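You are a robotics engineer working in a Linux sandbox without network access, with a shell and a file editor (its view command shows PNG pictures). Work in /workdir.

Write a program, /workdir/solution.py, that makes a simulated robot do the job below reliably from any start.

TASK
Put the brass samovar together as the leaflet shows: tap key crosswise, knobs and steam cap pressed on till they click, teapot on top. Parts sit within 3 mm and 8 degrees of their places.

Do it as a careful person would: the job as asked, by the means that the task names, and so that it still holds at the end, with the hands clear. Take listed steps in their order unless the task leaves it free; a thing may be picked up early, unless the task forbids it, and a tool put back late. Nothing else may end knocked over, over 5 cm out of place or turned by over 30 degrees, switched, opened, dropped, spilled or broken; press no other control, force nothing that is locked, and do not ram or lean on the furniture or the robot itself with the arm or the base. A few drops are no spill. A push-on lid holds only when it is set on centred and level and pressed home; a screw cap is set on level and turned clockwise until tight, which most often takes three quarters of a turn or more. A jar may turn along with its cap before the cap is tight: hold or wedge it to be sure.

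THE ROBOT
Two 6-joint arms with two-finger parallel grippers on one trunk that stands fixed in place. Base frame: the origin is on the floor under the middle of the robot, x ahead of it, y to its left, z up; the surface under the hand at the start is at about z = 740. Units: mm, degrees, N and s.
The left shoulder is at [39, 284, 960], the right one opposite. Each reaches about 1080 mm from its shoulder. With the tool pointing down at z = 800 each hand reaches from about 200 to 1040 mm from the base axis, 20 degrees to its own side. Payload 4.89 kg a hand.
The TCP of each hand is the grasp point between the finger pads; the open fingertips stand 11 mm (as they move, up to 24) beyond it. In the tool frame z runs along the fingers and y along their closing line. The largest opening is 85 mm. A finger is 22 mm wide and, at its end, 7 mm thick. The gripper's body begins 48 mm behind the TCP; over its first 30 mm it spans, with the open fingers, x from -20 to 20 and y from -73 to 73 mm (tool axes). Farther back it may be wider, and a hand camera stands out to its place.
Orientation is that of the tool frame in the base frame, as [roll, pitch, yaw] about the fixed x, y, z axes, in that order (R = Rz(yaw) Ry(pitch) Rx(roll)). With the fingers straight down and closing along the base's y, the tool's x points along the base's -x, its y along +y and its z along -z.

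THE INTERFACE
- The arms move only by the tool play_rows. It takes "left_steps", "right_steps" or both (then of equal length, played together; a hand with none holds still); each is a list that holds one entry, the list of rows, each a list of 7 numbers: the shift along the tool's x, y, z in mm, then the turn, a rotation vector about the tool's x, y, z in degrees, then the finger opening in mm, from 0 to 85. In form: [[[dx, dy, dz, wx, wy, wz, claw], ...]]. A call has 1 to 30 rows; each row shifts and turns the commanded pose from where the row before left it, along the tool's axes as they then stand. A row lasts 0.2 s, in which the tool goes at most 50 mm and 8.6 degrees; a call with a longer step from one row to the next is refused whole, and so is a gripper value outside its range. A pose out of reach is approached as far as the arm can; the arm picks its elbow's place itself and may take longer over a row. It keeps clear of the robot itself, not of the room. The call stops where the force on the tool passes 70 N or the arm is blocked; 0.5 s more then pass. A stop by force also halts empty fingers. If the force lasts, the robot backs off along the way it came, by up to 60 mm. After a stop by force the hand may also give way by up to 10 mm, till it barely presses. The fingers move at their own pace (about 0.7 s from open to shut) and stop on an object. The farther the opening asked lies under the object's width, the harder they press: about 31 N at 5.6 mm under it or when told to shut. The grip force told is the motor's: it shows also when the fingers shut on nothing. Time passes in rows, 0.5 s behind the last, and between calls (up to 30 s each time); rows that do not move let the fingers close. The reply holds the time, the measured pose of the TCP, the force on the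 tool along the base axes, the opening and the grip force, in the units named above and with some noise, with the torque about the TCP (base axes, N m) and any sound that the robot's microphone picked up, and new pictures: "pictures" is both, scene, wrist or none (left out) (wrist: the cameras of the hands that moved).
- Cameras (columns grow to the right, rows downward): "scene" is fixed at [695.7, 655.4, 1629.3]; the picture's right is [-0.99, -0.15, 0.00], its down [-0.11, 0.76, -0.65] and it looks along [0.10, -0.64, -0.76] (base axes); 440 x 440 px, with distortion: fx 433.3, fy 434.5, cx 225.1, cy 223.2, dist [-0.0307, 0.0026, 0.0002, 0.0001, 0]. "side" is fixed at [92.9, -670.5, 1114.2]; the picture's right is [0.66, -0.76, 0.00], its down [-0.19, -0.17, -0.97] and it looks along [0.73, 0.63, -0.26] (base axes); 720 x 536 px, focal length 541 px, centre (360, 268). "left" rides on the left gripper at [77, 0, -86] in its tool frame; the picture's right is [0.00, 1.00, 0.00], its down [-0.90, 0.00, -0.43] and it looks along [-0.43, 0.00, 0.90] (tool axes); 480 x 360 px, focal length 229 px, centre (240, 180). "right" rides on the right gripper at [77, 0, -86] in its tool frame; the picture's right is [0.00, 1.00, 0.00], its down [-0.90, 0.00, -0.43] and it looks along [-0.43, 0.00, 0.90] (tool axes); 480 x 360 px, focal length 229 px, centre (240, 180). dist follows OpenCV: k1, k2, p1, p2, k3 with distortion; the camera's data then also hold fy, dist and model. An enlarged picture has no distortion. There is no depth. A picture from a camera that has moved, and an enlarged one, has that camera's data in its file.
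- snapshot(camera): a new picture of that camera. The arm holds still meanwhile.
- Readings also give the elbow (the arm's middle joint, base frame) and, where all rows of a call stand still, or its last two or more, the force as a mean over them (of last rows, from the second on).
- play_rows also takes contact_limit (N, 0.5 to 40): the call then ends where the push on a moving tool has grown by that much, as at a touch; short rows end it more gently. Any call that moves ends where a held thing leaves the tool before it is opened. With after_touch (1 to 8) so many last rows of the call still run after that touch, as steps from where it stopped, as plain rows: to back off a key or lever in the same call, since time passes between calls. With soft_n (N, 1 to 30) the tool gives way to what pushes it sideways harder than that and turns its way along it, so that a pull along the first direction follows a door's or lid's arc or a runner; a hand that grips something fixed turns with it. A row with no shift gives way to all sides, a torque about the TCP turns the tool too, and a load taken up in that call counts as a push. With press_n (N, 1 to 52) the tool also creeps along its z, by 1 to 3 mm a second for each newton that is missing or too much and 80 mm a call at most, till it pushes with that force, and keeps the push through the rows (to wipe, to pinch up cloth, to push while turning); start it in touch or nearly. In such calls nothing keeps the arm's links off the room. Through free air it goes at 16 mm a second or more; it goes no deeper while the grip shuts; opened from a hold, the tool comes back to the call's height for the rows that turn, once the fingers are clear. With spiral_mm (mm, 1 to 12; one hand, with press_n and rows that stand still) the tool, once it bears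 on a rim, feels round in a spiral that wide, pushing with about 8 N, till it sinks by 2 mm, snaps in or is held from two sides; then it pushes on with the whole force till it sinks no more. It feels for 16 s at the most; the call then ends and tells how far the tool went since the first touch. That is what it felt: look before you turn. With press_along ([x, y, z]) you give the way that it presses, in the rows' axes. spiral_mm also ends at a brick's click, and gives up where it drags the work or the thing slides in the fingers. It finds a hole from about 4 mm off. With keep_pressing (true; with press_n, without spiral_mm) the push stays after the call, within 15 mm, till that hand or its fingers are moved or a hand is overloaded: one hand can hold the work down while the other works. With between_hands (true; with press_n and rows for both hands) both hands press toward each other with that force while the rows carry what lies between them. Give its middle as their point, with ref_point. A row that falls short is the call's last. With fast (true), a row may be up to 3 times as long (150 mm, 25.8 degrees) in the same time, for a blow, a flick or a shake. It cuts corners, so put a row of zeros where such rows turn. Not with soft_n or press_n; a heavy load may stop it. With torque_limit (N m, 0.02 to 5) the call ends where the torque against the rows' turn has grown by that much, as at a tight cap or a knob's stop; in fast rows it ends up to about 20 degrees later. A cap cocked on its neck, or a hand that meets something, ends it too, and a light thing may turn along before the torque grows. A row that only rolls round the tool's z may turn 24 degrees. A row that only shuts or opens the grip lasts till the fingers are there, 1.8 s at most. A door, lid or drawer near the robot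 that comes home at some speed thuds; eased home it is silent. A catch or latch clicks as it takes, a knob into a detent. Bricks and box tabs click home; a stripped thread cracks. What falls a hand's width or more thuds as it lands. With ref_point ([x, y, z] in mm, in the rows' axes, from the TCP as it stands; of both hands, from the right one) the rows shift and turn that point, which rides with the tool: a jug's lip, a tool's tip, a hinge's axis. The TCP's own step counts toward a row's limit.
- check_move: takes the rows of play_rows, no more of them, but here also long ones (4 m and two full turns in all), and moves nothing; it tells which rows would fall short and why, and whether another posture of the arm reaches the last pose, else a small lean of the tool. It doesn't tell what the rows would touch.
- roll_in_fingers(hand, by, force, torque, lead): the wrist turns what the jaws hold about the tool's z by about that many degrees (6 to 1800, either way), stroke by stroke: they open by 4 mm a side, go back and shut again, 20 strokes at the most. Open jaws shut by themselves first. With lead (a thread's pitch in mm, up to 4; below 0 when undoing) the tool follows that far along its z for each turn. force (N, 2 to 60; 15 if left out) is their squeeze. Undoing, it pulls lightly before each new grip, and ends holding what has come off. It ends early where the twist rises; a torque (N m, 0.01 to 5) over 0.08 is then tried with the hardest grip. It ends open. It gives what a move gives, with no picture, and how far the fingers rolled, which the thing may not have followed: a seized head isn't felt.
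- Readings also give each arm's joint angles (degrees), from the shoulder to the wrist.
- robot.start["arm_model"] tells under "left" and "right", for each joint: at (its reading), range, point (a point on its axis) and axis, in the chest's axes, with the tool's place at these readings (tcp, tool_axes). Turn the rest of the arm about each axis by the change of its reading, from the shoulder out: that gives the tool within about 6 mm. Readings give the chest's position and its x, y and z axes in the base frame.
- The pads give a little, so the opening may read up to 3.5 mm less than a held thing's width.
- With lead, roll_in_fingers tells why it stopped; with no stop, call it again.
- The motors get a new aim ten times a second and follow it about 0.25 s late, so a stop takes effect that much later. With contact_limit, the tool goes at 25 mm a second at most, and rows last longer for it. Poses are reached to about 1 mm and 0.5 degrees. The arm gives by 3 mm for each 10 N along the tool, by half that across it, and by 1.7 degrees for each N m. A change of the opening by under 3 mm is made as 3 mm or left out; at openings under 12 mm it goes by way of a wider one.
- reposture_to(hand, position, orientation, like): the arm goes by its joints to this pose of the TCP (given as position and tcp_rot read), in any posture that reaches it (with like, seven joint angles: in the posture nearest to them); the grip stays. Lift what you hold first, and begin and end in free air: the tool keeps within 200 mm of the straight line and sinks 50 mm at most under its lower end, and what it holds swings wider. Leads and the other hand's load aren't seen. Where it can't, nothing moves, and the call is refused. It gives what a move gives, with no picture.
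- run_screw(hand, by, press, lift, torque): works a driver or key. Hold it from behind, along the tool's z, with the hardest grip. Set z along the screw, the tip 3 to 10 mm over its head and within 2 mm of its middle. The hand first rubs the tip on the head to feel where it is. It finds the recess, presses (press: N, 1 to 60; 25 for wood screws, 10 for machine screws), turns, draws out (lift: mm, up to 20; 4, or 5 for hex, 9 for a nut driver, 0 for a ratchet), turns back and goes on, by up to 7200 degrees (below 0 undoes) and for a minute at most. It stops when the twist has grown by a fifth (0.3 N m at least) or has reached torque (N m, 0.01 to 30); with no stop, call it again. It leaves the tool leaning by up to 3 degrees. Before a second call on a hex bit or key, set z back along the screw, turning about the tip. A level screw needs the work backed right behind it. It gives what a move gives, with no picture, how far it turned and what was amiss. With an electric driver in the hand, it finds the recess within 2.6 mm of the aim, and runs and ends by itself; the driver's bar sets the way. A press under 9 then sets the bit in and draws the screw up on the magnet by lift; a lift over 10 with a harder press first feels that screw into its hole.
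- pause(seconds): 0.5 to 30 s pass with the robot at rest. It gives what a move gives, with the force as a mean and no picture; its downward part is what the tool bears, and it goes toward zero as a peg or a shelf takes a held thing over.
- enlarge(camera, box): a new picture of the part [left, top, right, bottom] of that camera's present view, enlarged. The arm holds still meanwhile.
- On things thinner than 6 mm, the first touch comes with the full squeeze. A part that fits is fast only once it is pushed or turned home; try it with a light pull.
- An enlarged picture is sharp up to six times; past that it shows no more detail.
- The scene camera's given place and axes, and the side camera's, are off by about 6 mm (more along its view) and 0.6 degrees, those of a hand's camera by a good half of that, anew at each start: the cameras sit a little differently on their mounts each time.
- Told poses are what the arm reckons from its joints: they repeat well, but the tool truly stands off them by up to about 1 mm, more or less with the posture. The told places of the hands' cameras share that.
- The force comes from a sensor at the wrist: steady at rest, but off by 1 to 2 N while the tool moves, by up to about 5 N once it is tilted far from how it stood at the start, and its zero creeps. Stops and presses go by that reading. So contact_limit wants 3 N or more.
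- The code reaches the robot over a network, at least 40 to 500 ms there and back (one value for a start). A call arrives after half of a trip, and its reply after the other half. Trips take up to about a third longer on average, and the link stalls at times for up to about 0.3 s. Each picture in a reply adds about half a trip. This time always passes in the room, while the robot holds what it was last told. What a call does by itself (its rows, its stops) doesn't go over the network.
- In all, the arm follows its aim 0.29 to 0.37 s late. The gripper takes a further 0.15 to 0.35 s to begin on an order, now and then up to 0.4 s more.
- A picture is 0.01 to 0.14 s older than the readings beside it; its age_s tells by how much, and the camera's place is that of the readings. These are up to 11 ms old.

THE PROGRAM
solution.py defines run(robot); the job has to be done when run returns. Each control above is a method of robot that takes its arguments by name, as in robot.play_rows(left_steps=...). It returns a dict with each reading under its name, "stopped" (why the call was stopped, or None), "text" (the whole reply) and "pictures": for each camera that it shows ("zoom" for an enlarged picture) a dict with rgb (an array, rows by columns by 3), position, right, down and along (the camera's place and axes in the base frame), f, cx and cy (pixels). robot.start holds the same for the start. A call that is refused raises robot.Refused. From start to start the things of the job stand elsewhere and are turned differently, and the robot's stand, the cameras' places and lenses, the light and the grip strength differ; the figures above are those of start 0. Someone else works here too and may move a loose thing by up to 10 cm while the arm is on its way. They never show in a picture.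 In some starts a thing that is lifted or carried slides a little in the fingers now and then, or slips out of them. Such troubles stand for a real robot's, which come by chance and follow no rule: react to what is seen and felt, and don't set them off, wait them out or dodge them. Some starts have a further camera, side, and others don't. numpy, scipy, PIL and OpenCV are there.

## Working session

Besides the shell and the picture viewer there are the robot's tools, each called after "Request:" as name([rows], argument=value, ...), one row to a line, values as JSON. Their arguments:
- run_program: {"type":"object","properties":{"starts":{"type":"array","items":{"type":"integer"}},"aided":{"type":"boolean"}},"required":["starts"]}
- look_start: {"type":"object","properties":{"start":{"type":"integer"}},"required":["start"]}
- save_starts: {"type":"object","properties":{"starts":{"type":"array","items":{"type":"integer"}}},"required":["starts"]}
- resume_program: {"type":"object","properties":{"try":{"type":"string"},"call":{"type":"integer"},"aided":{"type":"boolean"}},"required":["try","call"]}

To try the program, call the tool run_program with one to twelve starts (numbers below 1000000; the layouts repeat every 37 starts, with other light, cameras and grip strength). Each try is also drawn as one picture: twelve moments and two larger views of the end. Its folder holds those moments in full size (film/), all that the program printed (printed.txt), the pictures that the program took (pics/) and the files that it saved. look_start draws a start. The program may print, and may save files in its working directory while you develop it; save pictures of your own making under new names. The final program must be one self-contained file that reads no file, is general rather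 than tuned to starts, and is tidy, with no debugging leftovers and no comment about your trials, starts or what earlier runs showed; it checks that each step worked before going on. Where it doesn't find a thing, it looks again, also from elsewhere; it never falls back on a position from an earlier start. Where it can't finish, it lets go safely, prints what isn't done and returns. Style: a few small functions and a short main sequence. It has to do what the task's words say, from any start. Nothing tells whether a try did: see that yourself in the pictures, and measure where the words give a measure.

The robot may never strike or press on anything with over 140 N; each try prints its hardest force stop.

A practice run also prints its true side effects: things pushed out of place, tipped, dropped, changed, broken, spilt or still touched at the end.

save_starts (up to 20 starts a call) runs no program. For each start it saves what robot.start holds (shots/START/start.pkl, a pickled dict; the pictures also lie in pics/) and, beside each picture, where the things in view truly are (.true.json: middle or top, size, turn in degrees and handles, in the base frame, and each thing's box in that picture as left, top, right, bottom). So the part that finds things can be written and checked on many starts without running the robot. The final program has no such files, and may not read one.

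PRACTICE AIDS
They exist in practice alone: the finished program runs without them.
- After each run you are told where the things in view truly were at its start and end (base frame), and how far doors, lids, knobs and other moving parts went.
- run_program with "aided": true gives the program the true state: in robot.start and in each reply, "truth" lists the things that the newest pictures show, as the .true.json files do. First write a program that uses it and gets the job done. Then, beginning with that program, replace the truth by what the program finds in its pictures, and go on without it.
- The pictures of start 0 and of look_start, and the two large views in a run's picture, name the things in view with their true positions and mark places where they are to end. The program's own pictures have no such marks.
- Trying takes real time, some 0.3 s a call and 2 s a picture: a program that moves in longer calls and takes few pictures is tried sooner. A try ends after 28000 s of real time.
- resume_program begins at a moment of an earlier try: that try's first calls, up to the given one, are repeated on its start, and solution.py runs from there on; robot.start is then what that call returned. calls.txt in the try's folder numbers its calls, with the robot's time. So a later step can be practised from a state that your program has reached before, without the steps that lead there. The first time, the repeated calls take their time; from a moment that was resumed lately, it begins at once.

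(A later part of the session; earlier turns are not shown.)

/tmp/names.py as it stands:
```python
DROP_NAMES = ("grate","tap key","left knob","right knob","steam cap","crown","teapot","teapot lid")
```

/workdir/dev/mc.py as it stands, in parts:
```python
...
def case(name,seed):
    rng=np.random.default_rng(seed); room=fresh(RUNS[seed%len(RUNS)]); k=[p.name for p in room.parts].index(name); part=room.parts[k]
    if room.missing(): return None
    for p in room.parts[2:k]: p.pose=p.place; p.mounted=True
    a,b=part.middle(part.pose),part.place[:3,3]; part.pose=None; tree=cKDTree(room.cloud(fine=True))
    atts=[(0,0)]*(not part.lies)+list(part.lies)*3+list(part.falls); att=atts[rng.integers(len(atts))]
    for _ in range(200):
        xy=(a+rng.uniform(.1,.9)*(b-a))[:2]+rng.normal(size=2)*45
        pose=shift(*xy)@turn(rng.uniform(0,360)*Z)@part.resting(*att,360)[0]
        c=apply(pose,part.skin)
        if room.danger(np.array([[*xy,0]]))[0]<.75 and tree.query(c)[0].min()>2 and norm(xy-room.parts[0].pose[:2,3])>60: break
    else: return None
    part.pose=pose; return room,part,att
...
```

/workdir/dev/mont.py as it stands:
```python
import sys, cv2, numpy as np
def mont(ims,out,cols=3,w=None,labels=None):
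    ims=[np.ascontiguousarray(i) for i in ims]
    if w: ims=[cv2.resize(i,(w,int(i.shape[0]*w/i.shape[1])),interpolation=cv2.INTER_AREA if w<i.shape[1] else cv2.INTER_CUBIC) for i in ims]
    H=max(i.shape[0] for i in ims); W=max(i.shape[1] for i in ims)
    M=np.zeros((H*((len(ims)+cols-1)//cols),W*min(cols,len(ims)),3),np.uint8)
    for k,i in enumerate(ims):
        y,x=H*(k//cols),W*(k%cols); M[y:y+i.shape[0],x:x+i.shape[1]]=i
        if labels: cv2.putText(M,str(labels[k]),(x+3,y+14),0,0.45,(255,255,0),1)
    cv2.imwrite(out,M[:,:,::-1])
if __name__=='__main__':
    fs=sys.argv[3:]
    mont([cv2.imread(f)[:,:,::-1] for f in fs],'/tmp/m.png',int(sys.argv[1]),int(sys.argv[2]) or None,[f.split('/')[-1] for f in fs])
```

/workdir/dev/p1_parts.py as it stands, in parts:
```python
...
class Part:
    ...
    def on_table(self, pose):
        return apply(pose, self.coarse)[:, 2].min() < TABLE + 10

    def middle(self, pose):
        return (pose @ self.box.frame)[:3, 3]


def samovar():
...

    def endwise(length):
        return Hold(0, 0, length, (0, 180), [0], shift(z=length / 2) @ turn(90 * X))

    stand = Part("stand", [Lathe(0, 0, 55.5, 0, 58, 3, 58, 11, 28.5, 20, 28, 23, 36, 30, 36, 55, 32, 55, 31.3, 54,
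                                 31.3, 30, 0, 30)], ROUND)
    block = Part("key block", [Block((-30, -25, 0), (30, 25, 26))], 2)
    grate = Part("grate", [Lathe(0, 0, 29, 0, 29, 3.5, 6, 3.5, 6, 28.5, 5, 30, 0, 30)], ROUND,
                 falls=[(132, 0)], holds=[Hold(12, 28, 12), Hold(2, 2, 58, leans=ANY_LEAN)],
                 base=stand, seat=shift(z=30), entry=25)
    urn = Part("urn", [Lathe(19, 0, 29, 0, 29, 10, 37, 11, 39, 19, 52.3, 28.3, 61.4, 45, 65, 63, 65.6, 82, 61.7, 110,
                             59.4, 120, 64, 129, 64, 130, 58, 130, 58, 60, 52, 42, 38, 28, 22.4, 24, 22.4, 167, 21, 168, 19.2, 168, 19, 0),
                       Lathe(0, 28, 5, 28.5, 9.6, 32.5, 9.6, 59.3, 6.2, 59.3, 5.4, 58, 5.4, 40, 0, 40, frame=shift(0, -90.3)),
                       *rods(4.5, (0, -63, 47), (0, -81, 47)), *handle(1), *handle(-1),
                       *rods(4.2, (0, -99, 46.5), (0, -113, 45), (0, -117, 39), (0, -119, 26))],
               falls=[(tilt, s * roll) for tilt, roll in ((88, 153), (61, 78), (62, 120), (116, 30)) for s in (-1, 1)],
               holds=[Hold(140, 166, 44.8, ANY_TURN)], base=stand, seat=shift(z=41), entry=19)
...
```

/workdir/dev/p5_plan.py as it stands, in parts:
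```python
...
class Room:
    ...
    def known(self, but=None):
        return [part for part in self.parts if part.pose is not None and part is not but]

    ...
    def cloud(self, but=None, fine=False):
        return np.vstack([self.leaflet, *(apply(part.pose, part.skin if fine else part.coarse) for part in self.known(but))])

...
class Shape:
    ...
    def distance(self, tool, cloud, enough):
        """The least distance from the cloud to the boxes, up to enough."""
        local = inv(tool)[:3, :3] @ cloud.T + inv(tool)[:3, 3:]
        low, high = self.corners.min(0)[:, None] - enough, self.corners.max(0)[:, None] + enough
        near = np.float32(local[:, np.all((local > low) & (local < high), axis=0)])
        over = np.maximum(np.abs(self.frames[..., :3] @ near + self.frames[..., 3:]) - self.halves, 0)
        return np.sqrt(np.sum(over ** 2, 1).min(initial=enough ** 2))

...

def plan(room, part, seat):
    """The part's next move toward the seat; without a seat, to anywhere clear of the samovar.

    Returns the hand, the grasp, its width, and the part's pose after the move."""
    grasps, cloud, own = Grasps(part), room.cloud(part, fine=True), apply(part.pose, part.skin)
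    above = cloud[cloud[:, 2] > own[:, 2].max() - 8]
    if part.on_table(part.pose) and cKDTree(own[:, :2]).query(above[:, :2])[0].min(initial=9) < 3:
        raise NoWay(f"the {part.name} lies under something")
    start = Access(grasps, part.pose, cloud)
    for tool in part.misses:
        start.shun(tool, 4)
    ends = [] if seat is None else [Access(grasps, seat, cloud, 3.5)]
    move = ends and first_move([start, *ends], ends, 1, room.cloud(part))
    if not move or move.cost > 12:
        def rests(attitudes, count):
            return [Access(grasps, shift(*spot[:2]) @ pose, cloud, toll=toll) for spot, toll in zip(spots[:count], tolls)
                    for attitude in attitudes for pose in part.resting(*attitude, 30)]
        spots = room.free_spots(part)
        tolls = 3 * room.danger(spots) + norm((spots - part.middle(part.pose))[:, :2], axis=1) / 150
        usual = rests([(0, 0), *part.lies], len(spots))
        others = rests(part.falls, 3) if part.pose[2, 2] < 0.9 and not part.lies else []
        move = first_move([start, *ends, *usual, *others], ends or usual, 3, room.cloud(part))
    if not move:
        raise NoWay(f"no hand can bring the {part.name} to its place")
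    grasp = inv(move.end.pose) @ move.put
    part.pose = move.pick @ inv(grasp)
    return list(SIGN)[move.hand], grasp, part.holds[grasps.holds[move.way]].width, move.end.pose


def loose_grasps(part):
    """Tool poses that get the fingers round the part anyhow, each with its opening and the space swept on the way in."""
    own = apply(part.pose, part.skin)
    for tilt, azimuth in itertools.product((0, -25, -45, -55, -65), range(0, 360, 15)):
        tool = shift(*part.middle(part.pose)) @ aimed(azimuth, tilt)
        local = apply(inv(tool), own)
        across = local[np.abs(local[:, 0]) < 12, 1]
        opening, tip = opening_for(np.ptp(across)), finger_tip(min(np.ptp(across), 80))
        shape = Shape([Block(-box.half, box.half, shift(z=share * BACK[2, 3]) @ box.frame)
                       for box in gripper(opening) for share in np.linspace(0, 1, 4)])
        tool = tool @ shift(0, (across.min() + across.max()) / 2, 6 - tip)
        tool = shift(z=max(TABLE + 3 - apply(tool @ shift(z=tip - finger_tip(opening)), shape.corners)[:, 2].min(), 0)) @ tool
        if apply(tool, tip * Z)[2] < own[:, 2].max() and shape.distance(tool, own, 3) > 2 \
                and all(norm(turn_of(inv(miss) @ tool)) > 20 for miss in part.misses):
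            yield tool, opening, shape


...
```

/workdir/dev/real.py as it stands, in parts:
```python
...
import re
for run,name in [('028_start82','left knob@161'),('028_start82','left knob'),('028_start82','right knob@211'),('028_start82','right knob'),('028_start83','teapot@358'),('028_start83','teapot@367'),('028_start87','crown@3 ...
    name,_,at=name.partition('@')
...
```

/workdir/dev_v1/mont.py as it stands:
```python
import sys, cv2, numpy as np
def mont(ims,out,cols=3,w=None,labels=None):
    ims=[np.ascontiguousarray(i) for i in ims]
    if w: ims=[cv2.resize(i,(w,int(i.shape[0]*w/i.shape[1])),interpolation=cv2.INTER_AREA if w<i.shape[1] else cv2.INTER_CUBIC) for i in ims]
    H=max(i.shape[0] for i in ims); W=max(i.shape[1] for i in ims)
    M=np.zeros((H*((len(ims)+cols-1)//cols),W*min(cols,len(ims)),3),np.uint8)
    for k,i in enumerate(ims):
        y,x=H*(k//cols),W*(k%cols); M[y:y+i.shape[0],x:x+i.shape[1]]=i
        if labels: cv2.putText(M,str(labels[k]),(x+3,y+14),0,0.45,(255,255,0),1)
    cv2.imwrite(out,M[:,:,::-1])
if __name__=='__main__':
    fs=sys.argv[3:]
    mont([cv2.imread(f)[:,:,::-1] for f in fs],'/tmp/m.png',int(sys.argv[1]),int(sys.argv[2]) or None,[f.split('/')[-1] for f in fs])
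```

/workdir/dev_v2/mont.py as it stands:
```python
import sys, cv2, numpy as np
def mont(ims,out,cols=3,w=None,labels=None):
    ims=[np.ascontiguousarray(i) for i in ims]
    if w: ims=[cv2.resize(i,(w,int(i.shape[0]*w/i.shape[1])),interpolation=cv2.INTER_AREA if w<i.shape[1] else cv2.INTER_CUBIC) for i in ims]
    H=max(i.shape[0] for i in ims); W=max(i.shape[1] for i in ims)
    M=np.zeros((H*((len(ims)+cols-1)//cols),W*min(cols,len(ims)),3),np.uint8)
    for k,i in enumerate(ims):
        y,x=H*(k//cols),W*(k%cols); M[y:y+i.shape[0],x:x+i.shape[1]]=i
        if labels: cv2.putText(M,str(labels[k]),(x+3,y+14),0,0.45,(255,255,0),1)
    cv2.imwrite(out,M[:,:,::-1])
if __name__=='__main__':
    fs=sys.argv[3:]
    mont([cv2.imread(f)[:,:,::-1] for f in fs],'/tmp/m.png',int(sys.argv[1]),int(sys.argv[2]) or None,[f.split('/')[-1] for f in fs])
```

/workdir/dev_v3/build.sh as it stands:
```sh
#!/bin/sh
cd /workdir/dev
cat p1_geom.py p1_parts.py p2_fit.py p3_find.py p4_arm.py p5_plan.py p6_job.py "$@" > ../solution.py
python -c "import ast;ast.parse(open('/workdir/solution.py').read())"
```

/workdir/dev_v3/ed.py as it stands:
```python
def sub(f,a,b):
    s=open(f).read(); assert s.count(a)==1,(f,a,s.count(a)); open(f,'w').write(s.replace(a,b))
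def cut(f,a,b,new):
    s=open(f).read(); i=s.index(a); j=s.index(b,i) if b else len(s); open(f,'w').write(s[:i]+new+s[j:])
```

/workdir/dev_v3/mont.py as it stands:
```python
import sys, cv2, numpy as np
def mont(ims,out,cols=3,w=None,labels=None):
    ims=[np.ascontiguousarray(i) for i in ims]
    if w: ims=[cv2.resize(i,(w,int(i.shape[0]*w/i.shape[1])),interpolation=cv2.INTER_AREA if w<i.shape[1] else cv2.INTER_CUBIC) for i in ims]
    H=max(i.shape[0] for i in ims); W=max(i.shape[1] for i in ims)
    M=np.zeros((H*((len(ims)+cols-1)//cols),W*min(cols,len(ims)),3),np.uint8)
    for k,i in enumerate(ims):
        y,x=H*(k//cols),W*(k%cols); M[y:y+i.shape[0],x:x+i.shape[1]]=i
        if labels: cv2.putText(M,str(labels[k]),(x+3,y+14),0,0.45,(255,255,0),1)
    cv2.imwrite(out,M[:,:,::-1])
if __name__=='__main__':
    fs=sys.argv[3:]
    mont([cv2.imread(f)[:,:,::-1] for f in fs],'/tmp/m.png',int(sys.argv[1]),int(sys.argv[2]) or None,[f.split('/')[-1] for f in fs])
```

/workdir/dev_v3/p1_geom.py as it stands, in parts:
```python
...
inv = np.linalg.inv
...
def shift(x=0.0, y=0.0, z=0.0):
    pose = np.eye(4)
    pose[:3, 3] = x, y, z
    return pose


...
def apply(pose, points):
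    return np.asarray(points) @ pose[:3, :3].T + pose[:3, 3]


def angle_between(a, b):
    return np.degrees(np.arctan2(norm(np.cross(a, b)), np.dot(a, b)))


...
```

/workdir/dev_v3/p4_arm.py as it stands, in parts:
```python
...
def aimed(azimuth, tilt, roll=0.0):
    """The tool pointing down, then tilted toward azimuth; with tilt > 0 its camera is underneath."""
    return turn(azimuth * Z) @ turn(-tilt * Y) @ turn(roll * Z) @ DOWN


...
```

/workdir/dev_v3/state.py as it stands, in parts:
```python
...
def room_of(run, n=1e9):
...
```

```bash
cd /workdir/dev; export OMP_NUM_THREADS=1; python - <<'EOF'
from ed import *
sub('p1_parts.py','falls=[(132, 0)]','falls=[(132, 0), (55, 0)]')
sub('mc.py',"atts=[(0,0)]*(not part.lies)+list(part.lies)*3+list(part.falls)","atts=[(0,0)]*(not part.lies)+list(part.lies)*3+[f for f in part.falls if f[0] not in (55,60,99)]")
EOF
(timeout 260 python mc.py 0 16 grate > /tmp/r0.txt 2>&1 &  timeout 260 python mc.py 0 16 urn > /tmp/r1.txt 2>&1; wait); cat /tmp/r0.txt /tmp/r1.txt | cut -c1-190;  ./build.sh dbg.py /tmp/names.py inject.py
```

```text
grate 16 of 16 legs 1.8 max 36s
   urn 1 FAIL (61, 78) at [932. 102.] rel [ 61. 153.] az 18 NOPULL 10s
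   urn 2 FAIL (116, -30) at [882.  76.] rel [ 12. 126.] az -81 NOPULL 17s
   urn 3 FAIL (116, -30) at [888. 215.] rel [ 68. 116.] az -146 NOPULL 18s
   urn 4 FAIL (62, 120) at [935. 233.] rel [114. 184.] az 39 NOPULL 14s
   urn 7 FAIL (116, 30) at [865. 171.] rel [ 44. 172.] az -88 NOPULL 19s
   urn 10 FAIL (62, 120) at [928. 190.] rel [108. 190.] az 5 NOPULL 12s
   urn 12 FAIL (62, -120) at [911.  24.] rel [40. 75.] az -54 NOPULL 11s
   urn 14 FAIL (88, -153) at [867. 177.] rel [ 47. 178.] az -12 NOPULL 14s
   urn 15 FAIL (116, 30) at [1073.  119.] rel [199. 219.] az -15 NOPULL 15s
urn 7 of 16 legs 1.4 max 19s
```

```bash
cd /workdir/dev; echo 'DROP_NAMES = ("urn","lid","left knob","right knob","steam cap","crown","teapot","teapot lid")' > /tmp/names.py; ./build.sh dbg.py /tmp/names.py inject.py
```

```text
(no output)
```

Request:
run_program(starts=[88,89,90,91,93,111,113,114])

```text
start 88: the program ran to its end; ended at 1181 s after 412 calls; force stops 0; side effects: none; picture: runs/029_start88/film.png
truly, at the start (base frame, mm): fire grate middle [979.0, 143.0, 755.0], turned 100.0 degrees; samovar urn middle [879.0, 377.0, 824.0], turned 86.0 degrees; tap key middle [694.0, 35.0, 768.0], turned 55.0 degrees; samovar lid middle [851.0, -138.0, 753.0], turned 11.0 degrees; samovar crown middle [662.0, -281.0, 756.0], turned 180.0 degrees; small teapot middle [799.0, -322.0, 773.0], turned 20.0 degrees; small teapot lid middle [721.0, 149.0, 755.0], turned 178.0 degrees; lid knob middle [703.0, 84.0, 751.0], turned -165.0 degrees; lid knob middle [645.0, -30.0, 751.0], turned -99.0 degrees; steam cap middle [660.0, -127.0, 748.0], turned 38.0 degrees; key block middle [655.0, 280.0, 753.0], turned -90.0 degrees; samovar stand middle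 [820.0, 50.0, 767.0], turned -90.0 degrees
truly, at the end (base frame, mm): fire grate middle [820.0, 51.0, 785.0], turned 91.0 degrees; samovar urn middle [792.0, 49.0, 865.0], turned -90.0 degrees; tap key middle [730.0, 50.0, 848.0], turned 90.0 degrees; samovar lid middle [820.0, 50.0, 918.0], turned -90.0 degrees; samovar crown middle [820.0, 49.0, 951.0], turned -173.0 degrees; small teapot middle [821.0, 51.0, 986.0], turned -91.0 degrees; small teapot lid middle [821.0, 50.0, 1027.0], turned 95.0 degrees; lid knob middle [820.0, 98.0, 931.0], turned 50.0 degrees; lid knob middle [819.0, 2.0, 931.0], turned -114.0 degrees; steam cap middle [868.0, 49.0, 928.0], turned 157.0 degrees; key block middle [655.0, 280.0, 753.0], turned -90.0 degrees

start 89: the program ran to its end; ended at 516 s after 215 calls; force stops 0; side effects: sv lid on the floor; picture: runs/029_start89/film.png
truly, at the start (base frame, mm): fire grate middle [712.0, -155.0, 755.0], turned -16.0 degrees; samovar urn middle [1096.0, 129.0, 824.0], turned 177.0 degrees; tap key middle [891.0, 109.0, 768.0], turned 6.0 degrees; samovar lid middle [966.0, -241.0, 753.0], turned 178.0 degrees; samovar crown middle [756.0, -420.0, 756.0], turned -79.0 degrees; small teapot middle [954.0, -431.0, 773.0], turned 108.0 degrees; small teapot lid middle [690.0, 32.0, 755.0], turned 113.0 degrees; lid knob middle [775.0, -48.0, 751.0], turned -129.0 degrees; lid knob middle [721.0, -56.0, 751.0], turned -94.0 degrees; steam cap middle [789.0, -224.0, 748.0], turned -9.0 degrees; key block middle [705.0, 130.0, 753.0], turned -90.0 degrees
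truly, at the end (base frame, mm): fire grate middle [870.0, -100.0, 785.0], turned -7.0 degrees; samovar urn middle [841.0, -100.0, 865.0], turned -90.0 degrees; tap key middle [779.0, -99.0, 848.0], turned 90.0 degrees; samovar lid middle [-332.0, -747.0, 13.0], turned 57.0 degrees; samovar crown middle [756.0, -420.0, 756.0], turned -79.0 degrees; small teapot middle [954.0, -431.0, 773.0], turned 108.0 degrees; small teapot lid middle [690.0, 32.0, 755.0], turned 113.0 degrees; lid knob middle [799.0, 97.0, 751.0], turned -120.0 degrees; lid knob middle [721.0, -56.0, 751.0], turned -94.0 degrees; steam cap middle [789.0, -224.0, 748.0], turned -9.0 degrees
GAVEUP lid the lid is nowhere to be seen
Stopped, because the lid is nowhere to be seen. Not in place: lid, left knob, right knob, steam cap, crown, teapot, teapot lid.

start 90: the program ran to its end; ended at 1309 s after 460 calls; force stops 0; side effects: none; picture: runs/029_start90/film.png
truly, at the start (base frame, mm): fire grate middle [742.0, 225.0, 755.0], turned 80.0 degrees; samovar urn middle [988.0, 414.0, 824.0], turned 32.0 degrees; tap key middle [936.0, 196.0, 768.0], turned -7.0 degrees; samovar lid middle [791.0, -149.0, 753.0], turned -172.0 degrees; samovar crown middle [666.0, -304.0, 756.0], turned 151.0 degrees; small teapot middle [782.0, -332.0, 773.0], turned -88.0 degrees; small teapot lid middle [642.0, 145.0, 755.0], turned 44.0 degrees; lid knob middle [911.0, 29.0, 751.0], turned 70.0 degrees; lid knob middle [812.0, 245.0, 751.0], turned -132.0 degrees; steam cap middle [645.0, -125.0, 748.0], turned -178.0 degrees; key block middle [655.0, 330.0, 753.0], turned -90.0 degrees; samovar stand middle [820.0, 100.0, 767.0], turned -90.0 degrees
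truly, at the end (base frame, mm): fire grate middle [820.0, 100.0, 785.0], turned 90.0 degrees; samovar urn middle [793.0, 99.0, 865.0], turned -90.0 degrees; tap key middle [731.0, 98.0, 848.0], turned 90.0 degrees; samovar lid middle [822.0, 99.0, 918.0], turned -90.0 degrees; samovar crown middle [822.0, 99.0, 951.0], turned -75.0 degrees; small teapot middle [823.0, 99.0, 986.0], turned -90.0 degrees; small teapot lid middle [823.0, 100.0, 1027.0], turned -148.0 degrees; lid knob middle [822.0, 51.0, 931.0], turned -52.0 degrees; lid knob middle [822.0, 147.0, 931.0], turned -133.0 degrees; steam cap middle [870.0, 99.0, 928.0], turned 145.0 degrees; key block middle [655.0, 330.0, 753.0], turned -90.0 degrees

start 91: the program ran to its end; ended at 363 s after 205 calls; force stops 0; side effects: none; picture: runs/029_start91/film.png
truly, at the start (base frame, mm): fire grate middle [706.0, -124.0, 755.0], turned -141.0 degrees; samovar urn middle [983.0, 238.0, 824.0], turned 154.0 degrees; tap key middle [619.0, 364.0, 768.0], turned -80.0 degrees; samovar lid middle [904.0, -213.0, 753.0], turned -97.0 degrees; samovar crown middle [716.0, -390.0, 756.0], turned 149.0 degrees; small teapot middle [897.0, -474.0, 773.0], turned -96.0 degrees; small teapot lid middle [797.0, 113.0, 755.0], turned 14.0 degrees; lid knob middle [982.0, -22.0, 751.0], turned 150.0 degrees; lid knob middle [717.0, -209.0, 751.0], turned -30.0 degrees; steam cap middle [657.0, -306.0, 748.0], turned 131.0 degrees; key block middle [655.0, 180.0, 753.0], turned -90.0 degrees; samovar stand middle [820.0, -50.0, 767.0], turned -90.0 degrees
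truly, at the end (base frame, mm): fire grate middle [822.0, -52.0, 785.0], turned -121.0 degrees; samovar urn middle [766.0, 17.0, 828.0], turned -59.0 degrees; tap key middle [619.0, 364.0, 768.0], turned -80.0 degrees; samovar lid middle [904.0, -213.0, 753.0], turned -97.0 degrees; samovar crown middle [716.0, -390.0, 756.0], turned 149.0 degrees; small teapot middle [897.0, -474.0, 773.0], turned -96.0 degrees; small teapot lid middle [797.0, 113.0, 755.0], turned 14.0 degrees; lid knob middle [780.0, 244.0, 751.0], turned 120.0 degrees; lid knob middle [717.0, -209.0, 751.0], turned -30.0 degrees; steam cap middle [657.0, -306.0, 748.0], turned 131.0 degrees
GAVEUP urn the urn is nowhere to be seen
Stopped, because the urn is nowhere to be seen. Not in place: urn, tap key, lid, left knob, right knob, steam cap, crown, teapot, teapot lid.

start 93: the program ran to its end; ended at 382 s after 202 calls; force stops 0; side effects: none; picture: runs/029_start93/film.png
truly, at the start (base frame, mm): fire grate middle [722.0, 26.0, 755.0], turned 64.0 degrees; samovar urn middle [913.0, 377.0, 824.0], turned 47.0 degrees; tap key middle [719.0, 80.0, 748.0], turned -136.0 degrees; samovar lid middle [839.0, -182.0, 753.0], turned 62.0 degrees; samovar crown middle [828.0, -434.0, 756.0], turned 30.0 degrees; small teapot middle [974.0, -465.0, 773.0], turned 34.0 degrees; small teapot lid middle [841.0, 174.0, 755.0], turned -5.0 degrees; lid knob middle [950.0, 93.0, 751.0], turned 156.0 degrees; lid knob middle [704.0, -159.0, 751.0], turned -75.0 degrees; steam cap middle [957.0, -246.0, 748.0], turned 33.0 degrees; key block middle [724.0, 168.0, 753.0], turned -71.0 degrees
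truly, at the end (base frame, mm): fire grate middle [871.0, -2.0, 785.0], turned 75.0 degrees; samovar urn middle [760.0, 69.0, 812.0], turned -123.0 degrees; tap key middle [719.0, 80.0, 748.0], turned -136.0 degrees; samovar lid middle [839.0, -182.0, 753.0], turned 62.0 degrees; samovar crown middle [828.0, -434.0, 756.0], turned 30.0 degrees; small teapot middle [974.0, -465.0, 773.0], turned 34.0 degrees; small teapot lid middle [841.0, 174.0, 755.0], turned -5.0 degrees; lid knob middle [962.0, 223.0, 751.0], turned 60.0 degrees; lid knob middle [704.0, -159.0, 751.0], turned -75.0 degrees; steam cap middle [957.0, -246.0, 748.0], turned 33.0 degrees
GAVEUP urn the urn is nowhere to be seen
Stopped, because the urn is nowhere to be seen. Not in place: urn, tap key, lid, left knob, right knob, steam cap, crown, teapot, teapot lid.

start 111: the program ran to its end; ended at 436 s after 172 calls; force stops 0; side effects: none; picture: runs/029_start111/film.png
truly, at the start (base frame, mm): fire grate middle [833.0, 65.0, 755.0], turned 27.0 degrees; samovar urn middle [908.0, 328.0, 824.0], turned 173.0 degrees; tap key middle [961.0, 39.0, 768.0], turned 58.0 degrees; samovar lid middle [943.0, -240.0, 753.0], turned 20.0 degrees; samovar crown middle [789.0, -356.0, 756.0], turned 8.0 degrees; small teapot middle [949.0, -401.0, 773.0], turned -150.0 degrees; small teapot lid middle [735.0, 313.0, 755.0], turned 77.0 degrees; lid knob middle [812.0, -151.0, 751.0], turned -128.0 degrees; lid knob middle [746.0, -268.0, 751.0], turned -176.0 degrees; steam cap middle [668.0, -45.0, 748.0], turned 137.0 degrees; key block middle [705.0, 180.0, 753.0], turned -90.0 degrees; samovar stand middle [870.0, -50.0, 767.0], turned -90.0 degrees
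truly, at the end (base frame, mm): fire grate middle [867.0, -51.0, 785.0], turned 23.0 degrees; samovar urn middle [837.0, -53.0, 865.0], turned -90.0 degrees; tap key middle [776.0, -53.0, 848.0], turned 90.0 degrees; samovar lid middle [878.0, -317.0, 753.0], turned 90.0 degrees; samovar crown middle [787.0, -357.0, 756.0], turned 10.0 degrees; small teapot middle [949.0, -401.0, 773.0], turned -150.0 degrees; small teapot lid middle [735.0, 313.0, 755.0], turned 77.0 degrees; lid knob middle [812.0, -151.0, 751.0], turned -128.0 degrees; lid knob middle [746.0, -268.0, 751.0], turned -176.0 degrees; steam cap middle [668.0, -45.0, 748.0], turned 137.0 degrees
GAVEUP lid no hand can get at the lid
Stopped, because no hand can get at the lid. Not in place: lid, left knob, right knob, steam cap, crown, teapot, teapot lid.

start 113: the program ran to its end; ended at 328 s after 134 calls; force stops 0; side effects: none; picture: runs/029_start113/film.png
truly, at the start (base frame, mm): fire grate middle [719.0, -2.0, 755.0], turned 82.0 degrees; samovar urn middle [953.0, 238.0, 824.0], turned -129.0 degrees; tap key middle [799.0, 419.0, 768.0], turned -85.0 degrees; samovar lid middle [803.0, -241.0, 753.0], turned -83.0 degrees; samovar crown middle [766.0, -459.0, 756.0], turned -62.0 degrees; small teapot middle [917.0, -508.0, 773.0], turned -62.0 degrees; small teapot lid middle [707.0, 295.0, 755.0], turned 62.0 degrees; lid knob middle [827.0, -370.0, 751.0], turned -92.0 degrees; lid knob middle [701.0, -363.0, 751.0], turned 134.0 degrees; steam cap middle [948.0, -160.0, 748.0], turned 23.0 degrees; key block middle [705.0, 180.0, 753.0], turned -90.0 degrees
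truly, at the end (base frame, mm): fire grate middle [870.0, -50.0, 785.0], turned 62.0 degrees; samovar urn middle [841.0, -49.0, 865.0], turned -90.0 degrees; tap key middle [779.0, -50.0, 848.0], turned -90.0 degrees; samovar lid middle [889.0, -169.0, 753.0], turned -90.0 degrees; samovar crown middle [766.0, -459.0, 756.0], turned -62.0 degrees; small teapot middle [917.0, -508.0, 773.0], turned -62.0 degrees; small teapot lid middle [707.0, 295.0, 755.0], turned 62.0 degrees; lid knob middle [827.0, -370.0, 751.0], turned -92.0 degrees; lid knob middle [701.0, -363.0, 751.0], turned 134.0 degrees; steam cap middle [961.0, -258.0, 749.0], turned 90.0 degrees
GAVEUP lid no hand can get at the lid
Stopped, because no hand can get at the lid. Not in place: lid, left knob, right knob, steam cap, crown, teapot, teapot lid.

start 114: the program ran to its end; ended at 264 s after 110 calls; force stops 0; side effects: none; picture: runs/029_start114/film.png
truly, at the start (base frame, mm): fire grate middle [830.0, 561.0, 755.0], turned 18.0 degrees; samovar urn middle [888.0, 298.0, 824.0], turned 89.0 degrees; tap key middle [707.0, 107.0, 768.0], turned 161.0 degrees; samovar lid middle [832.0, -48.0, 753.0], turned 94.0 degrees; samovar crown middle [731.0, -270.0, 756.0], turned 104.0 degrees; small teapot middle [897.0, -348.0, 773.0], turned 77.0 degrees; small teapot lid middle [680.0, 40.0, 755.0], turned 21.0 degrees; lid knob middle [716.0, -97.0, 751.0], turned 19.0 degrees; lid knob middle [647.0, -78.0, 751.0], turned -132.0 degrees; steam cap middle [816.0, -147.0, 748.0], turned -67.0 degrees; key block middle [655.0, 330.0, 753.0], turned -90.0 degrees; samovar stand middle [820.0, 100.0, 767.0], turned -90.0 degrees
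truly, at the end (base frame, mm): fire grate middle [821.0, 99.0, 785.0], turned 18.0 degrees; samovar urn middle [791.0, 99.0, 865.0], turned -90.0 degrees; tap key middle [729.0, 99.0, 848.0], turned -90.0 degrees; samovar lid middle [832.0, -48.0, 753.0], turned 94.0 degrees; samovar crown middle [731.0, -270.0, 756.0], turned 104.0 degrees; small teapot middle [897.0, -348.0, 773.0], turned 77.0 degrees; small teapot lid middle [680.0, 40.0, 755.0], turned 21.0 degrees; lid knob middle [716.0, -97.0, 751.0], turned 19.0 degrees; lid knob middle [647.0, -78.0, 751.0], turned -132.0 degrees; steam cap middle [816.0, -147.0, 748.0], turned -67.0 degrees; key block middle [655.0, 330.0, 753.0], turned -90.0 degrees
GAVEUP lid no hand can get at the lid
Stopped, because no hand can get at the lid. Not in place: lid, left knob, right knob, steam cap, crown, teapot, teapot lid.
```

```bash
cd /workdir/dev; for r in 88 89 90 91 93 111 113 114; do echo "== $r"; grep -E -A6 'DROP (urn|lid) ' /workdir/runs/029_start$r/dbg.txt | grep -E 'DROP' | cut -c1-130; done; for r in 111 113 114; do echo == $r; tail -22 /workdir/runs/029_start$r/dbg.txt | grep -v 'blob.*None' | cut -c1-170; done
```

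```text
== 88
  249 #100     DROP urn row 16 of 32 at [891.8 329.  848.2] rel [ 72.1 279.3] []
  390 #145     DROP lid row 16 of 27 at [ 772.4 -107.7  933.1] rel [ -48.7 -156.7] ['heard: thud']
== 89
  224 #86     DROP urn row 9 of 26 at [915.7 203.7 878. ] rel [ 45.7 304.8] []
  376 #130     DROP lid row 19 of 25 at [ 840.5 -137.   976.5] rel [-28.8 -37.1] ['heard: thud, thud']
== 90
  205 #87     DROP urn row 17 of 24 at [789.7 187.8 902.7] rel [-30.7  88.2] []
  324 #131     DROP lid row 8 of 21 at [798.8 -93.9 906.8] rel [ -23.  -192.4] ['heard: thud']
== 91
  160 #79     DROP urn row 33 of 40 at [767.3  33.  884.7] rel [-52.4  83.7] []
== 93
  168 #82     DROP urn row 29 of 35 at [831.3  79.  894.6] rel [-38.8  79.5] []
== 111
  177 #89     DROP urn row 12 of 24 at [894.6 160.5 903.4] rel [ 24.5 210.7] []
  412 #162     DROP lid row 12 of 38 at [ 861.5 -319.8  830.5] rel [  -4.9 -266.3] []
== 113
  166 #79     DROP urn row 10 of 18 at [883.4  61.1 884. ] rel [ 13.4 111.5] []
  302 #124     DROP lid row 13 of 20 at [ 879.3 -149.6  971.9] rel [  9.3 -98.9] ['heard: thud']
== 114
  157 #72     DROP urn row 19 of 31 at [881.6 249.3 900.1] rel [ 61.4 149.6] []
== 111
  375 #151 TROUBLE in move : the lid is not where it should be
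  380 #152 SCAN right [ 650.4 -339.9 1110.3] missing 1
  380 #154   blob [ 934.4 -286. ] ('lid', '[ 939.1 -286.6  752.9]', 'tilt 0 yaw -130') 0.73 0.73 0.67 0.68 0.68 0.69
  380 #155   look table lid sup 0.69 0.69 0.69 d [ 0.6  0.1 -0.8] [0.  0.  0.1] at [ 939.8 -286.5  738.5] 
  380 #155   TURN lid 180
  380 #155   look table lid sup 0.70 0.70 0.70 d [ 0.3  0.1 -0.4] [0. 0. 0.] at [ 940.1 -286.4  738.1] 
  380 #155 PLAN lid right w 56.8 SEAT az110 tilt10 q6 67 sp23 -> az-30 tilt10 q6 -132 sp29 0.7s
  388 #157   look table lid sup 0.77 0.77 0.68 d [-2.6 -0.4  2.1] [-0.   0.  -0.4] at [ 937.5 -286.8  740.2] 
  388 #157   look table lid sup 0.78 0.78 0.78 d [-0.   0.   0.1] [-0.  0.  0.] at [ 937.5 -286.8  740.3] 
  397 #159     lower z 772.9 to go [-0.3 -0.1 -0.9] F [ 0.2 -0.1  0.3] gap 71.3  
  412 #162     DROP lid row 12 of 38 at [ 861.5 -319.8  830.5] rel [  -4.9 -266.3] []
  414 #163 DO put_back
  420 #166 TROUBLE in move : dropped
  424 #167 SCAN right [ 649.7 -339.4 1110.9] missing 1
  424 #169   blob [ 868.1 -325.4] ('lid', '[ 880.7 -317.6  753.1]', 'tilt 0 yaw 81') 0.63 0.64 0.66 0.66 0.67 0.68
  424 #170   look table lid sup 0.66 0.66 0.60 d [-0.1  0.  -0.3] [ 0.  -0.   9.7] at [ 880.6 -317.6  739.2] 
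  424 #170   look table lid sup 0.65 0.65 0.65 d [ 0.1  0.  -0.1] [ 0.  -0.   0.1] at [ 880.7 -317.6  739.1] 
  424 #170 TROUBLE in move : the lid lies under something
  424 #170 DO pull
  424 #170 TROUBLE in pull : no hand can get at the lid
  424 #170 GAVEUP lid no hand can get at the lid
  436 #172 END
== 113
  232 #104   look table tap key sup 0.79 0.79 0.79 d [-0.2  0.2  0.4] [ 0.  -0.  -0.3] at [798.5 419.4 740.1] 
  241 #106     lower z 787.7 to go [0.8 0.6 0.5] F [ 0.3  0.5 -0.3] gap 48.8  
  253 #110   look hand  tap key sup 0.74 0.74 0.74 d [-0.  -0.   0.2] [ 0.3  0.2 -0.1] at [779.2 -51.2 858.9] 
  253 #111   look seat  urn sup 0.81 0.82 0.82 d [0.7 0.  0.1] [-0.   0.  -0.1] at [870.  -50.7 780.9] 
  263 #113     lower z 868.0 to go [-0.2  1.2 -7.9] F [0.4 0.6 0.7] gap 34.7 touch 
  267 #116   look put   tap key sup 0.76 0.76 0.76 d [-0.3 -0.5 -0.8] [-0.  -0.3  0. ] at [779.4 -50.8 820.4] 
  267 #116 PLAN lid right w 56.8 SEAT az27 tilt10 q6 -25 sp57 -> az20 tilt10 q6 -4 sp36 1.1s
  279 #119   look table lid sup 0.73 0.67 0.63 d [-1.3  2.   2.9] [ 0.  -0.   0.1] at [ 803.4 -241.3  739.7] 
  279 #119   look table lid sup 0.73 0.73 0.74 d [-0.1 -0.   0.1] [ 0. -0. -0.] at [ 803.4 -241.4  739.8] 
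  289 #121     lower z 772.6 to go [-0.7 -0.4 -0.4] F [-0.4  0.6  1.7] gap 71.3  
  302 #124     DROP lid row 13 of 20 at [ 879.3 -149.6  971.9] rel [  9.3 -98.9] ['heard: thud']
  304 #125 DO put_back
  311 #128 TROUBLE in move : dropped
  316 #129 SCAN right [ 650.1 -340.8 1108. ] missing 1
  316 #131   blob [ 892.5 -173.5] ('lid', '[ 890.8 -168.6  752.5]', 'tilt 0 yaw -90') 0.74 0.75 0.68 0.69 0.68 0.69
  316 #132   look table lid sup 0.73 0.73 0.73 d [ 0.6  0.3 -1. ] [-0.   0.  -0.2] at [ 891.4 -168.3  737.9] 
  316 #132   look table lid sup 0.73 0.73 0.73 d [ 0.3  0.2 -0.4] [-0.  0. -0.] at [ 891.8 -168.1  737.5] 
  316 #132 TROUBLE in move : the lid lies under something
  316 #132 DO pull
  316 #132 TROUBLE in pull : no hand can get at the lid
  316 #132 GAVEUP lid no hand can get at the lid
  328 #134 END
== 114
  171 #80   look table urn sup 0.82 0.82 0.82 d [ 0.1  0.  -0. ] [ 0. -0.  0.] at [906.  302.5 740. ] 
  171 #80 PLAN urn left w 44.8 SEAT az18 tilt10 q6 17 sp49 -> az-60 tilt10 q6 -48 sp53 0.9s
  185 #82   look table urn sup 0.81 0.81 0.81 d [-0.2  0.4  0. ] [ 0. -0. -0.] at [905.8 303.  740.1] 
  185 #82   look table urn sup 0.81 0.81 0.81 d [0. 0. 0.] [ 0. -0. -0.] at [905.8 303.  740.1] 
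  195 #84     lower z 903.9 to go [-0.  -0.8 -0.5] F [-0.2 -0.1 -0.1] gap 59.1  
  205 #88   look hand  urn sup 0.74 0.74 0.74 d [ 0.2  0.6 -0.2] [-0.  -0.1 -0.1] at [821.4 100.6 818.7] 
  205 #89   look seat  stand sup 0.71 0.71 0.70 d [-0.4 -0.1  0. ] [-0. -0. -0.] at [819.8  99.6 739.8] 
  212 #91     lower z 945.2 to go [-1.  -0.5 -9.1] F [-0.5  0.1 -5. ] gap 45.1 touch 
  216 #94   look put   urn sup 0.77 0.77 0.77 d [-0.5 -0.4  0.2] [-0.   0.   0.1] at [819.3  99.2 781.1] 
  216 #94   look put   urn sup 0.77 0.77 0.77 d [-0. -0.  0.] [-0.  0. -0.] at [819.3  99.2 781.1] 
  216 #94 PLAN tap key left w 35 SEAT az0 tilt0 q6 0 sp61 -> az-67 tilt0 q6 15 sp64 0.9s
  223 #96   look table tap key sup 0.78 0.78 0.78 d [-0.1 -0.2  0.3] [-0.  -0.   0.2] at [739.9 280.  740.3] 
  231 #98     lower z 788.9 to go [ 0.5  0.2 -1.3] F [ 0.1 -0.   0.1] gap 49.3  
  240 #102   look hand  tap key sup 0.75 0.75 0.75 d [ 0.1 -0.4 -0.5] [ 0.2 -0.5  0. ] at [729.   97.9 859.5] 
  240 #103   look seat  urn sup 0.81 0.82 0.81 d [ 0.3 -0.1  0.1] [0.  0.  0.1] at [819.6  99.1 780.9] 
  248 #105     lower z 868.7 to go [ 0.7 -0.  -8.4] F [-0.1  0.5  0.3] gap 34.6 touch 
  252 #108   look put   tap key sup 0.76 0.76 0.76 d [-0.5 -0.2 -0.2] [-0.  -0.2  0. ] at [728.8  98.6 821. ] 
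  252 #108 TROUBLE in move : the lid lies under something
  252 #108 DO pull
  252 #108 TROUBLE in pull : no hand can get at the lid
  252 #108 GAVEUP lid no hand can get at the lid
  264 #110 END
```

```bash
cd /workdir/dev; for r in 91 93; do sed -n '/DROP urn/,$p' /workdir/runs/029_start$r/dbg.txt | grep -E 'blob|SCAN' | head -7 | cut -c1-150; done; R=/workdir/runs; for r in 91 93; do f=$(sed -n '/DROP urn/,$p' $R/029_start$r/dbg.txt | grep blob | head -1 | sed 's/.*#\([0-9]*\).*/\1/'); F="$F $R/029_start$r/f$(printf %03d $f).jpg $(ls $R/029_start$r/pics/*_left.png | tail -6 | head -1)"; done; python mont.py 2 640 $F
```

```text
  173 #84 SCAN left [ 650.3  341.4 1110.3] missing 1
  173 #86   blob [ 836.3 -155.6] None 
  173 #87   blob [790.1  39.4] None 0.13 0.24
  173 #88   blob [728.6 -45.5] None 
  173 #89   blob [ 946.9 -147. ] None 
  173 #90   blob [926.1 -55.3] None 
  173 #91   blob [690.5 -46.3] None 
  182 #87 SCAN left [ 651.1  340.9 1110.9] missing 1
  182 #89   blob [958.9 -83.9] None 
  182 #90   blob [840.6  83.2] None 
  182 #91   blob [887.  -93.9] None 
  182 #92   blob [810.    1.9] None 
  182 #93   blob [ 791. -100.] None 
  182 #94   blob [1168.1  -90.7] None 
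```

View /tmp/m.png

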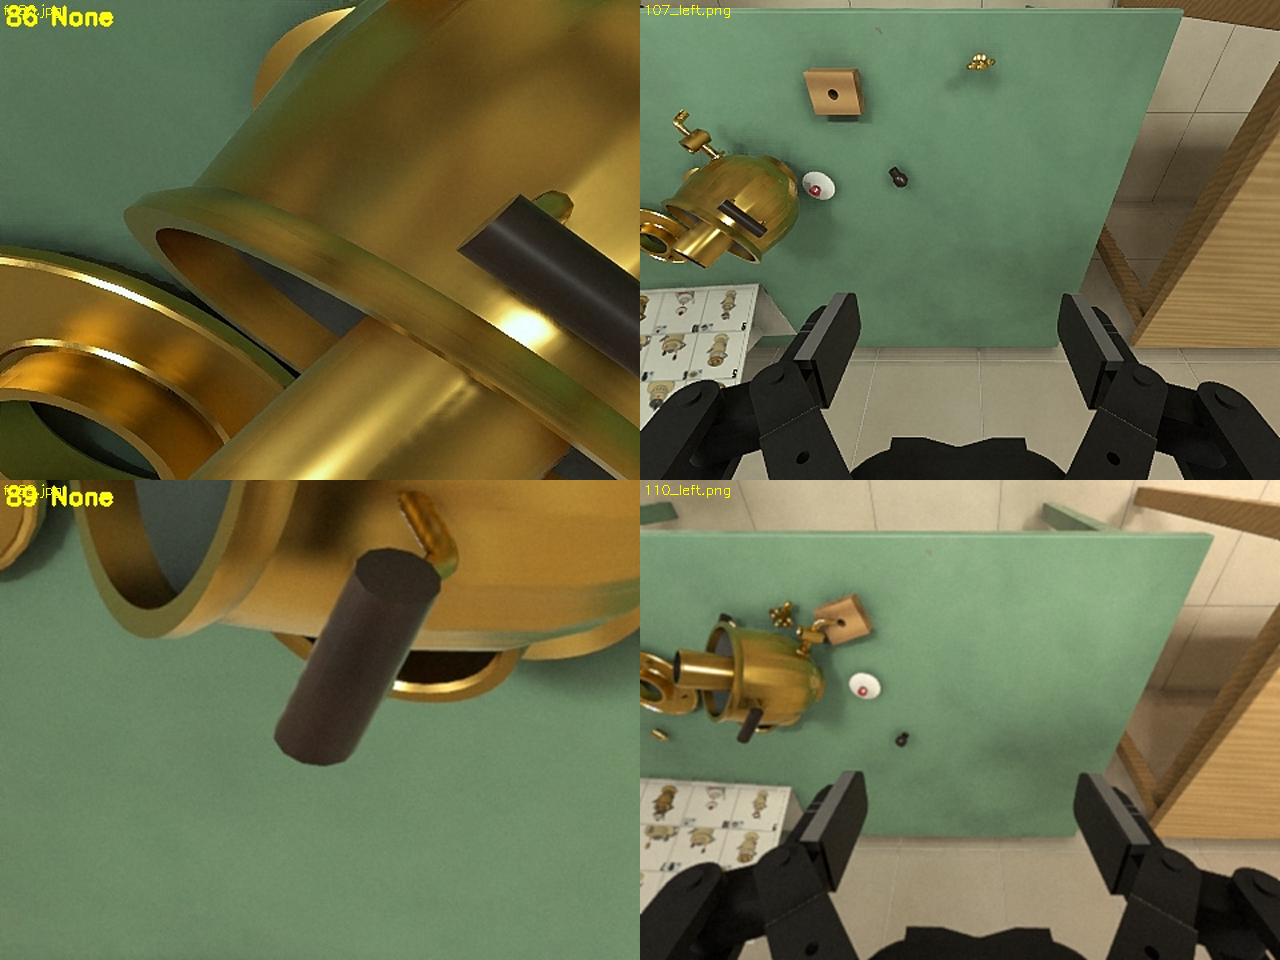

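```bash
cd /workdir/dev; export OMP_NUM_THREADS=1; python - <<'EOF'
from ed import *
sub('p5_plan.py','''    above = cloud[cloud[:, 2] > own[:, 2].max() - 8]
    if part.on_table(part.pose) and cKDTree(own[:, :2]).query(above[:, :2])[0].min(initial=9) < 3:
''','''    if part.on_table(part.pose) and covered(own, cloud):
''')
sub('p5_plan.py','''def plan(room, part, seat):''','''def covered(points, cloud):
    """Whether some of the cloud hangs 9 to 35 mm over the points."""
    squash = np.array([1, 1, 1.5 / 13])
    return cKDTree(points * squash).query((cloud - 22 * Z) * squash, p=np.inf, distance_upper_bound=2)[0].min() < 1.5


def plan(room, part, seat):''')
sub('p5_plan.py','''    for tilt, azimuth in itertools.product((0, -25, -45, -55, -65), range(0, 360, 15)):
        tool = shift(*part.middle(part.pose)) @ aimed(azimuth, tilt)
        local = apply(inv(tool), own)
        across = local[np.abs(local[:, 0]) < 12, 1]
''','''    aims = part.middle(part.pose), own[own[:, 2] > own[:, 2].max() - 5].mean(0) - 15 * Z
    for aim, tilt, azimuth in itertools.product(aims, (0, -25, -45, -55, -65), range(0, 360, 15)):
        tool = shift(*aim) @ aimed(azimuth, tilt)
        local = apply(inv(tool), own)
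        across = np.append(local[(np.abs(local[:, 0]) < 12) & (local[:, 2] < 8), 1], 0)
''')
sub('real.py',"in [('028_start82','left knob@161')","in [('029_start111','lid'),('029_start113','lid'),('029_start114','lid'),('028_start82','left knob@161')")
EOF
(timeout 550 python real.py 0 > /tmp/r0.txt 2>&1 &  timeout 550 python real.py 1 > /tmp/r1.txt 2>&1; wait); cat /tmp/r0.txt /tmp/r1.txt;  ./build.sh dbg.py
```

```text
029_start111 lid [  14. -265.   13.] 0 False NOPULL 4s
029_start114 lid [  13. -150.   11.] 0 True l57>seat 9s
028_start82 left knob [-72.   3.  11.] 90 True pull130@120(az-30/65) l22>seat 29s
028_start82 right knob [-25. -62.  11.] 90 False NOPULL 27s
028_start83 teapot [ -49. -177.   37.] 61 True pull70@-90(az0/0) r48>0 r48>seat 16s
028_start87 crown [102.  -8.  31.] 74 True pull130@-105(az90/65) r74>seat 28s
027_start77 teapot [-139. -362.   40.] 124 True r79>180 r79>60 l48>seat 23s
027_start76 tap key [-130.  324.    8.] 101 True pull130@15(az0/0) l35>seat 3s
026_start46 tap key [  -3. -217.    7.] 101 True r10>101 r35>seat 2s
027_start81 steam cap [128.  30.   9.] 90 True pull130@90(az-90/45) l17>90 l17>0 l17>seat 49s
027_start75 right knob [ -18. -125.   16.] 180 True r15>90 r22>seat 6s
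027_start79 right knob [-111. -184.   16.] 180 True r15>90 r22>seat 8s
029_start113 lid [  22. -118.   11.] 0 False NOPULL 3s
028_start82 left knob [-111.   10.   15.] 135 True pull130@75(az-90/45) l22>90 l22>seat 30s
028_start82 right knob [ -7. -73.  11.] 90 True pull130@-105(az90/65) r22>seat 32s
028_start83 teapot [-112. -138.   38.] 59 True pull130@-60(az0/0) r48>0 r48>seat 28s
028_start87 crown [103. -57.  31.] 74 True pull130@-120(az90/25) r74>seat 24s
027_start75 teapot [  10. -173.   38.] 59 True pull130@-135(az0/0) r48>seat 17s
026_start37 teapot [ -27. -220.   35.] 60 True pull70@-135(az0/0) r48>0 r48>seat 25s
027_start78 tap key [-171.  183.    7.] 101 True pull130@15(az0/0) l35>seat 2s
027_start77 steam cap [68. 17.  8.] 90 False NOPULL 20s
027_start79 left knob [-125.   14.   11.] 78 True pull130@75(az-75/25) l22>seat 28s
027_start76 right knob [ -46. -210.   16.] 180 True r15>90 r22>seat 7s
027_start78 crown [-92.  12.  31.] 73 True pull130@-105(az15/55) l74>seat 2s
```

```bash
cd /workdir/dev; export OMP_NUM_THREADS=1; cat > /tmp/t.py <<'EOF'
from mc import *
for run in '029_start111','029_start113':
    room,P=room_of(run); part=P['lid']; own=apply(part.pose,part.skin); cloud=room.cloud(part)
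    for p in room.parts[2:5]: p.pose=p.place
    print([p.name for p in room.known(part) if covered(own,apply(p.pose,p.skin))], covered(own,room.leaflet))
    G=list(loose_grasps(part)); print(len(G),[(round(o),round(angle_between(t[:3,2],-Z)),round(s.distance(t,cloud,4),1)) for t,o,s in G][::6])
    print([(p.name,cKDTree(apply(p.pose,p.skin)).query(own)[0].min().round(1)) for p in room.known(part)])
    t=time.time(); list(loose_grasps(P['left knob'])); print(time.time()-t)
EOF
PYTHONPATH=.:$PYTHONPATH python /tmp/t.py
```

```text
['crown'] False
0 []
[('stand', np.float64(143.0)), ('key block', np.float64(426.8)), ('grate', np.float64(173.2)), ('urn', np.float64(159.4)), ('tap key', np.float64(228.2)), ('left knob', np.float64(101.7)), ('right knob', np.float64(61.9)), ('steam cap', np.float64(266.4)), ('crown', np.float64(6.4)), ('teapot', np.float64(16.0)), ('teapot lid', np.float64(558.1))]
1.4437272548675537
['stand'] False
0 []
[('stand', np.float64(0.6)), ('key block', np.float64(292.7)), ('grate', np.float64(35.3)), ('urn', np.float64(43.1)), ('tap key', np.float64(120.5)), ('left knob', np.float64(198.0)), ('right knob', np.float64(130.9)), ('steam cap', np.float64(36.2)), ('crown', np.float64(217.1)), ('teapot', np.float64(223.9)), ('teapot lid', np.float64(409.6))]
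1.4613845348358154
```

```bash
cd /workdir/dev; export OMP_NUM_THREADS=1; sed -i 's/mean(0) - 15 \* Z/mean(0) - 4 * Z/' p5_plan.py; sed -i 's/\]\[int(sys.argv\[1\])::2\]/][int(sys.argv[1]):int(sys.argv[2]):2]/' real.py; (timeout 550 python real.py 0 6 > /tmp/r0.txt 2>&1 &  timeout 550 python real.py 1 6 > /tmp/r1.txt 2>&1; wait); cat /tmp/r0.txt /tmp/r1.txt;  ./build.sh dbg.py
```

```text
029_start111 lid [  14. -265.   13.] 0 True pull70@105(az0/0) r57>seat 2s
029_start114 lid [  13. -150.   11.] 0 True l57>seat 9s
028_start82 left knob [-72.   3.  11.] 90 True pull130@120(az-30/65) l22>seat 29s
029_start113 lid [  22. -118.   11.] 0 False NOPULL 2s
028_start82 left knob [-111.   10.   15.] 135 True pull130@75(az-90/45) l22>90 l22>seat 29s
028_start82 right knob [ -7. -73.  11.] 90 True pull130@-105(az90/65) r22>seat 30s
```

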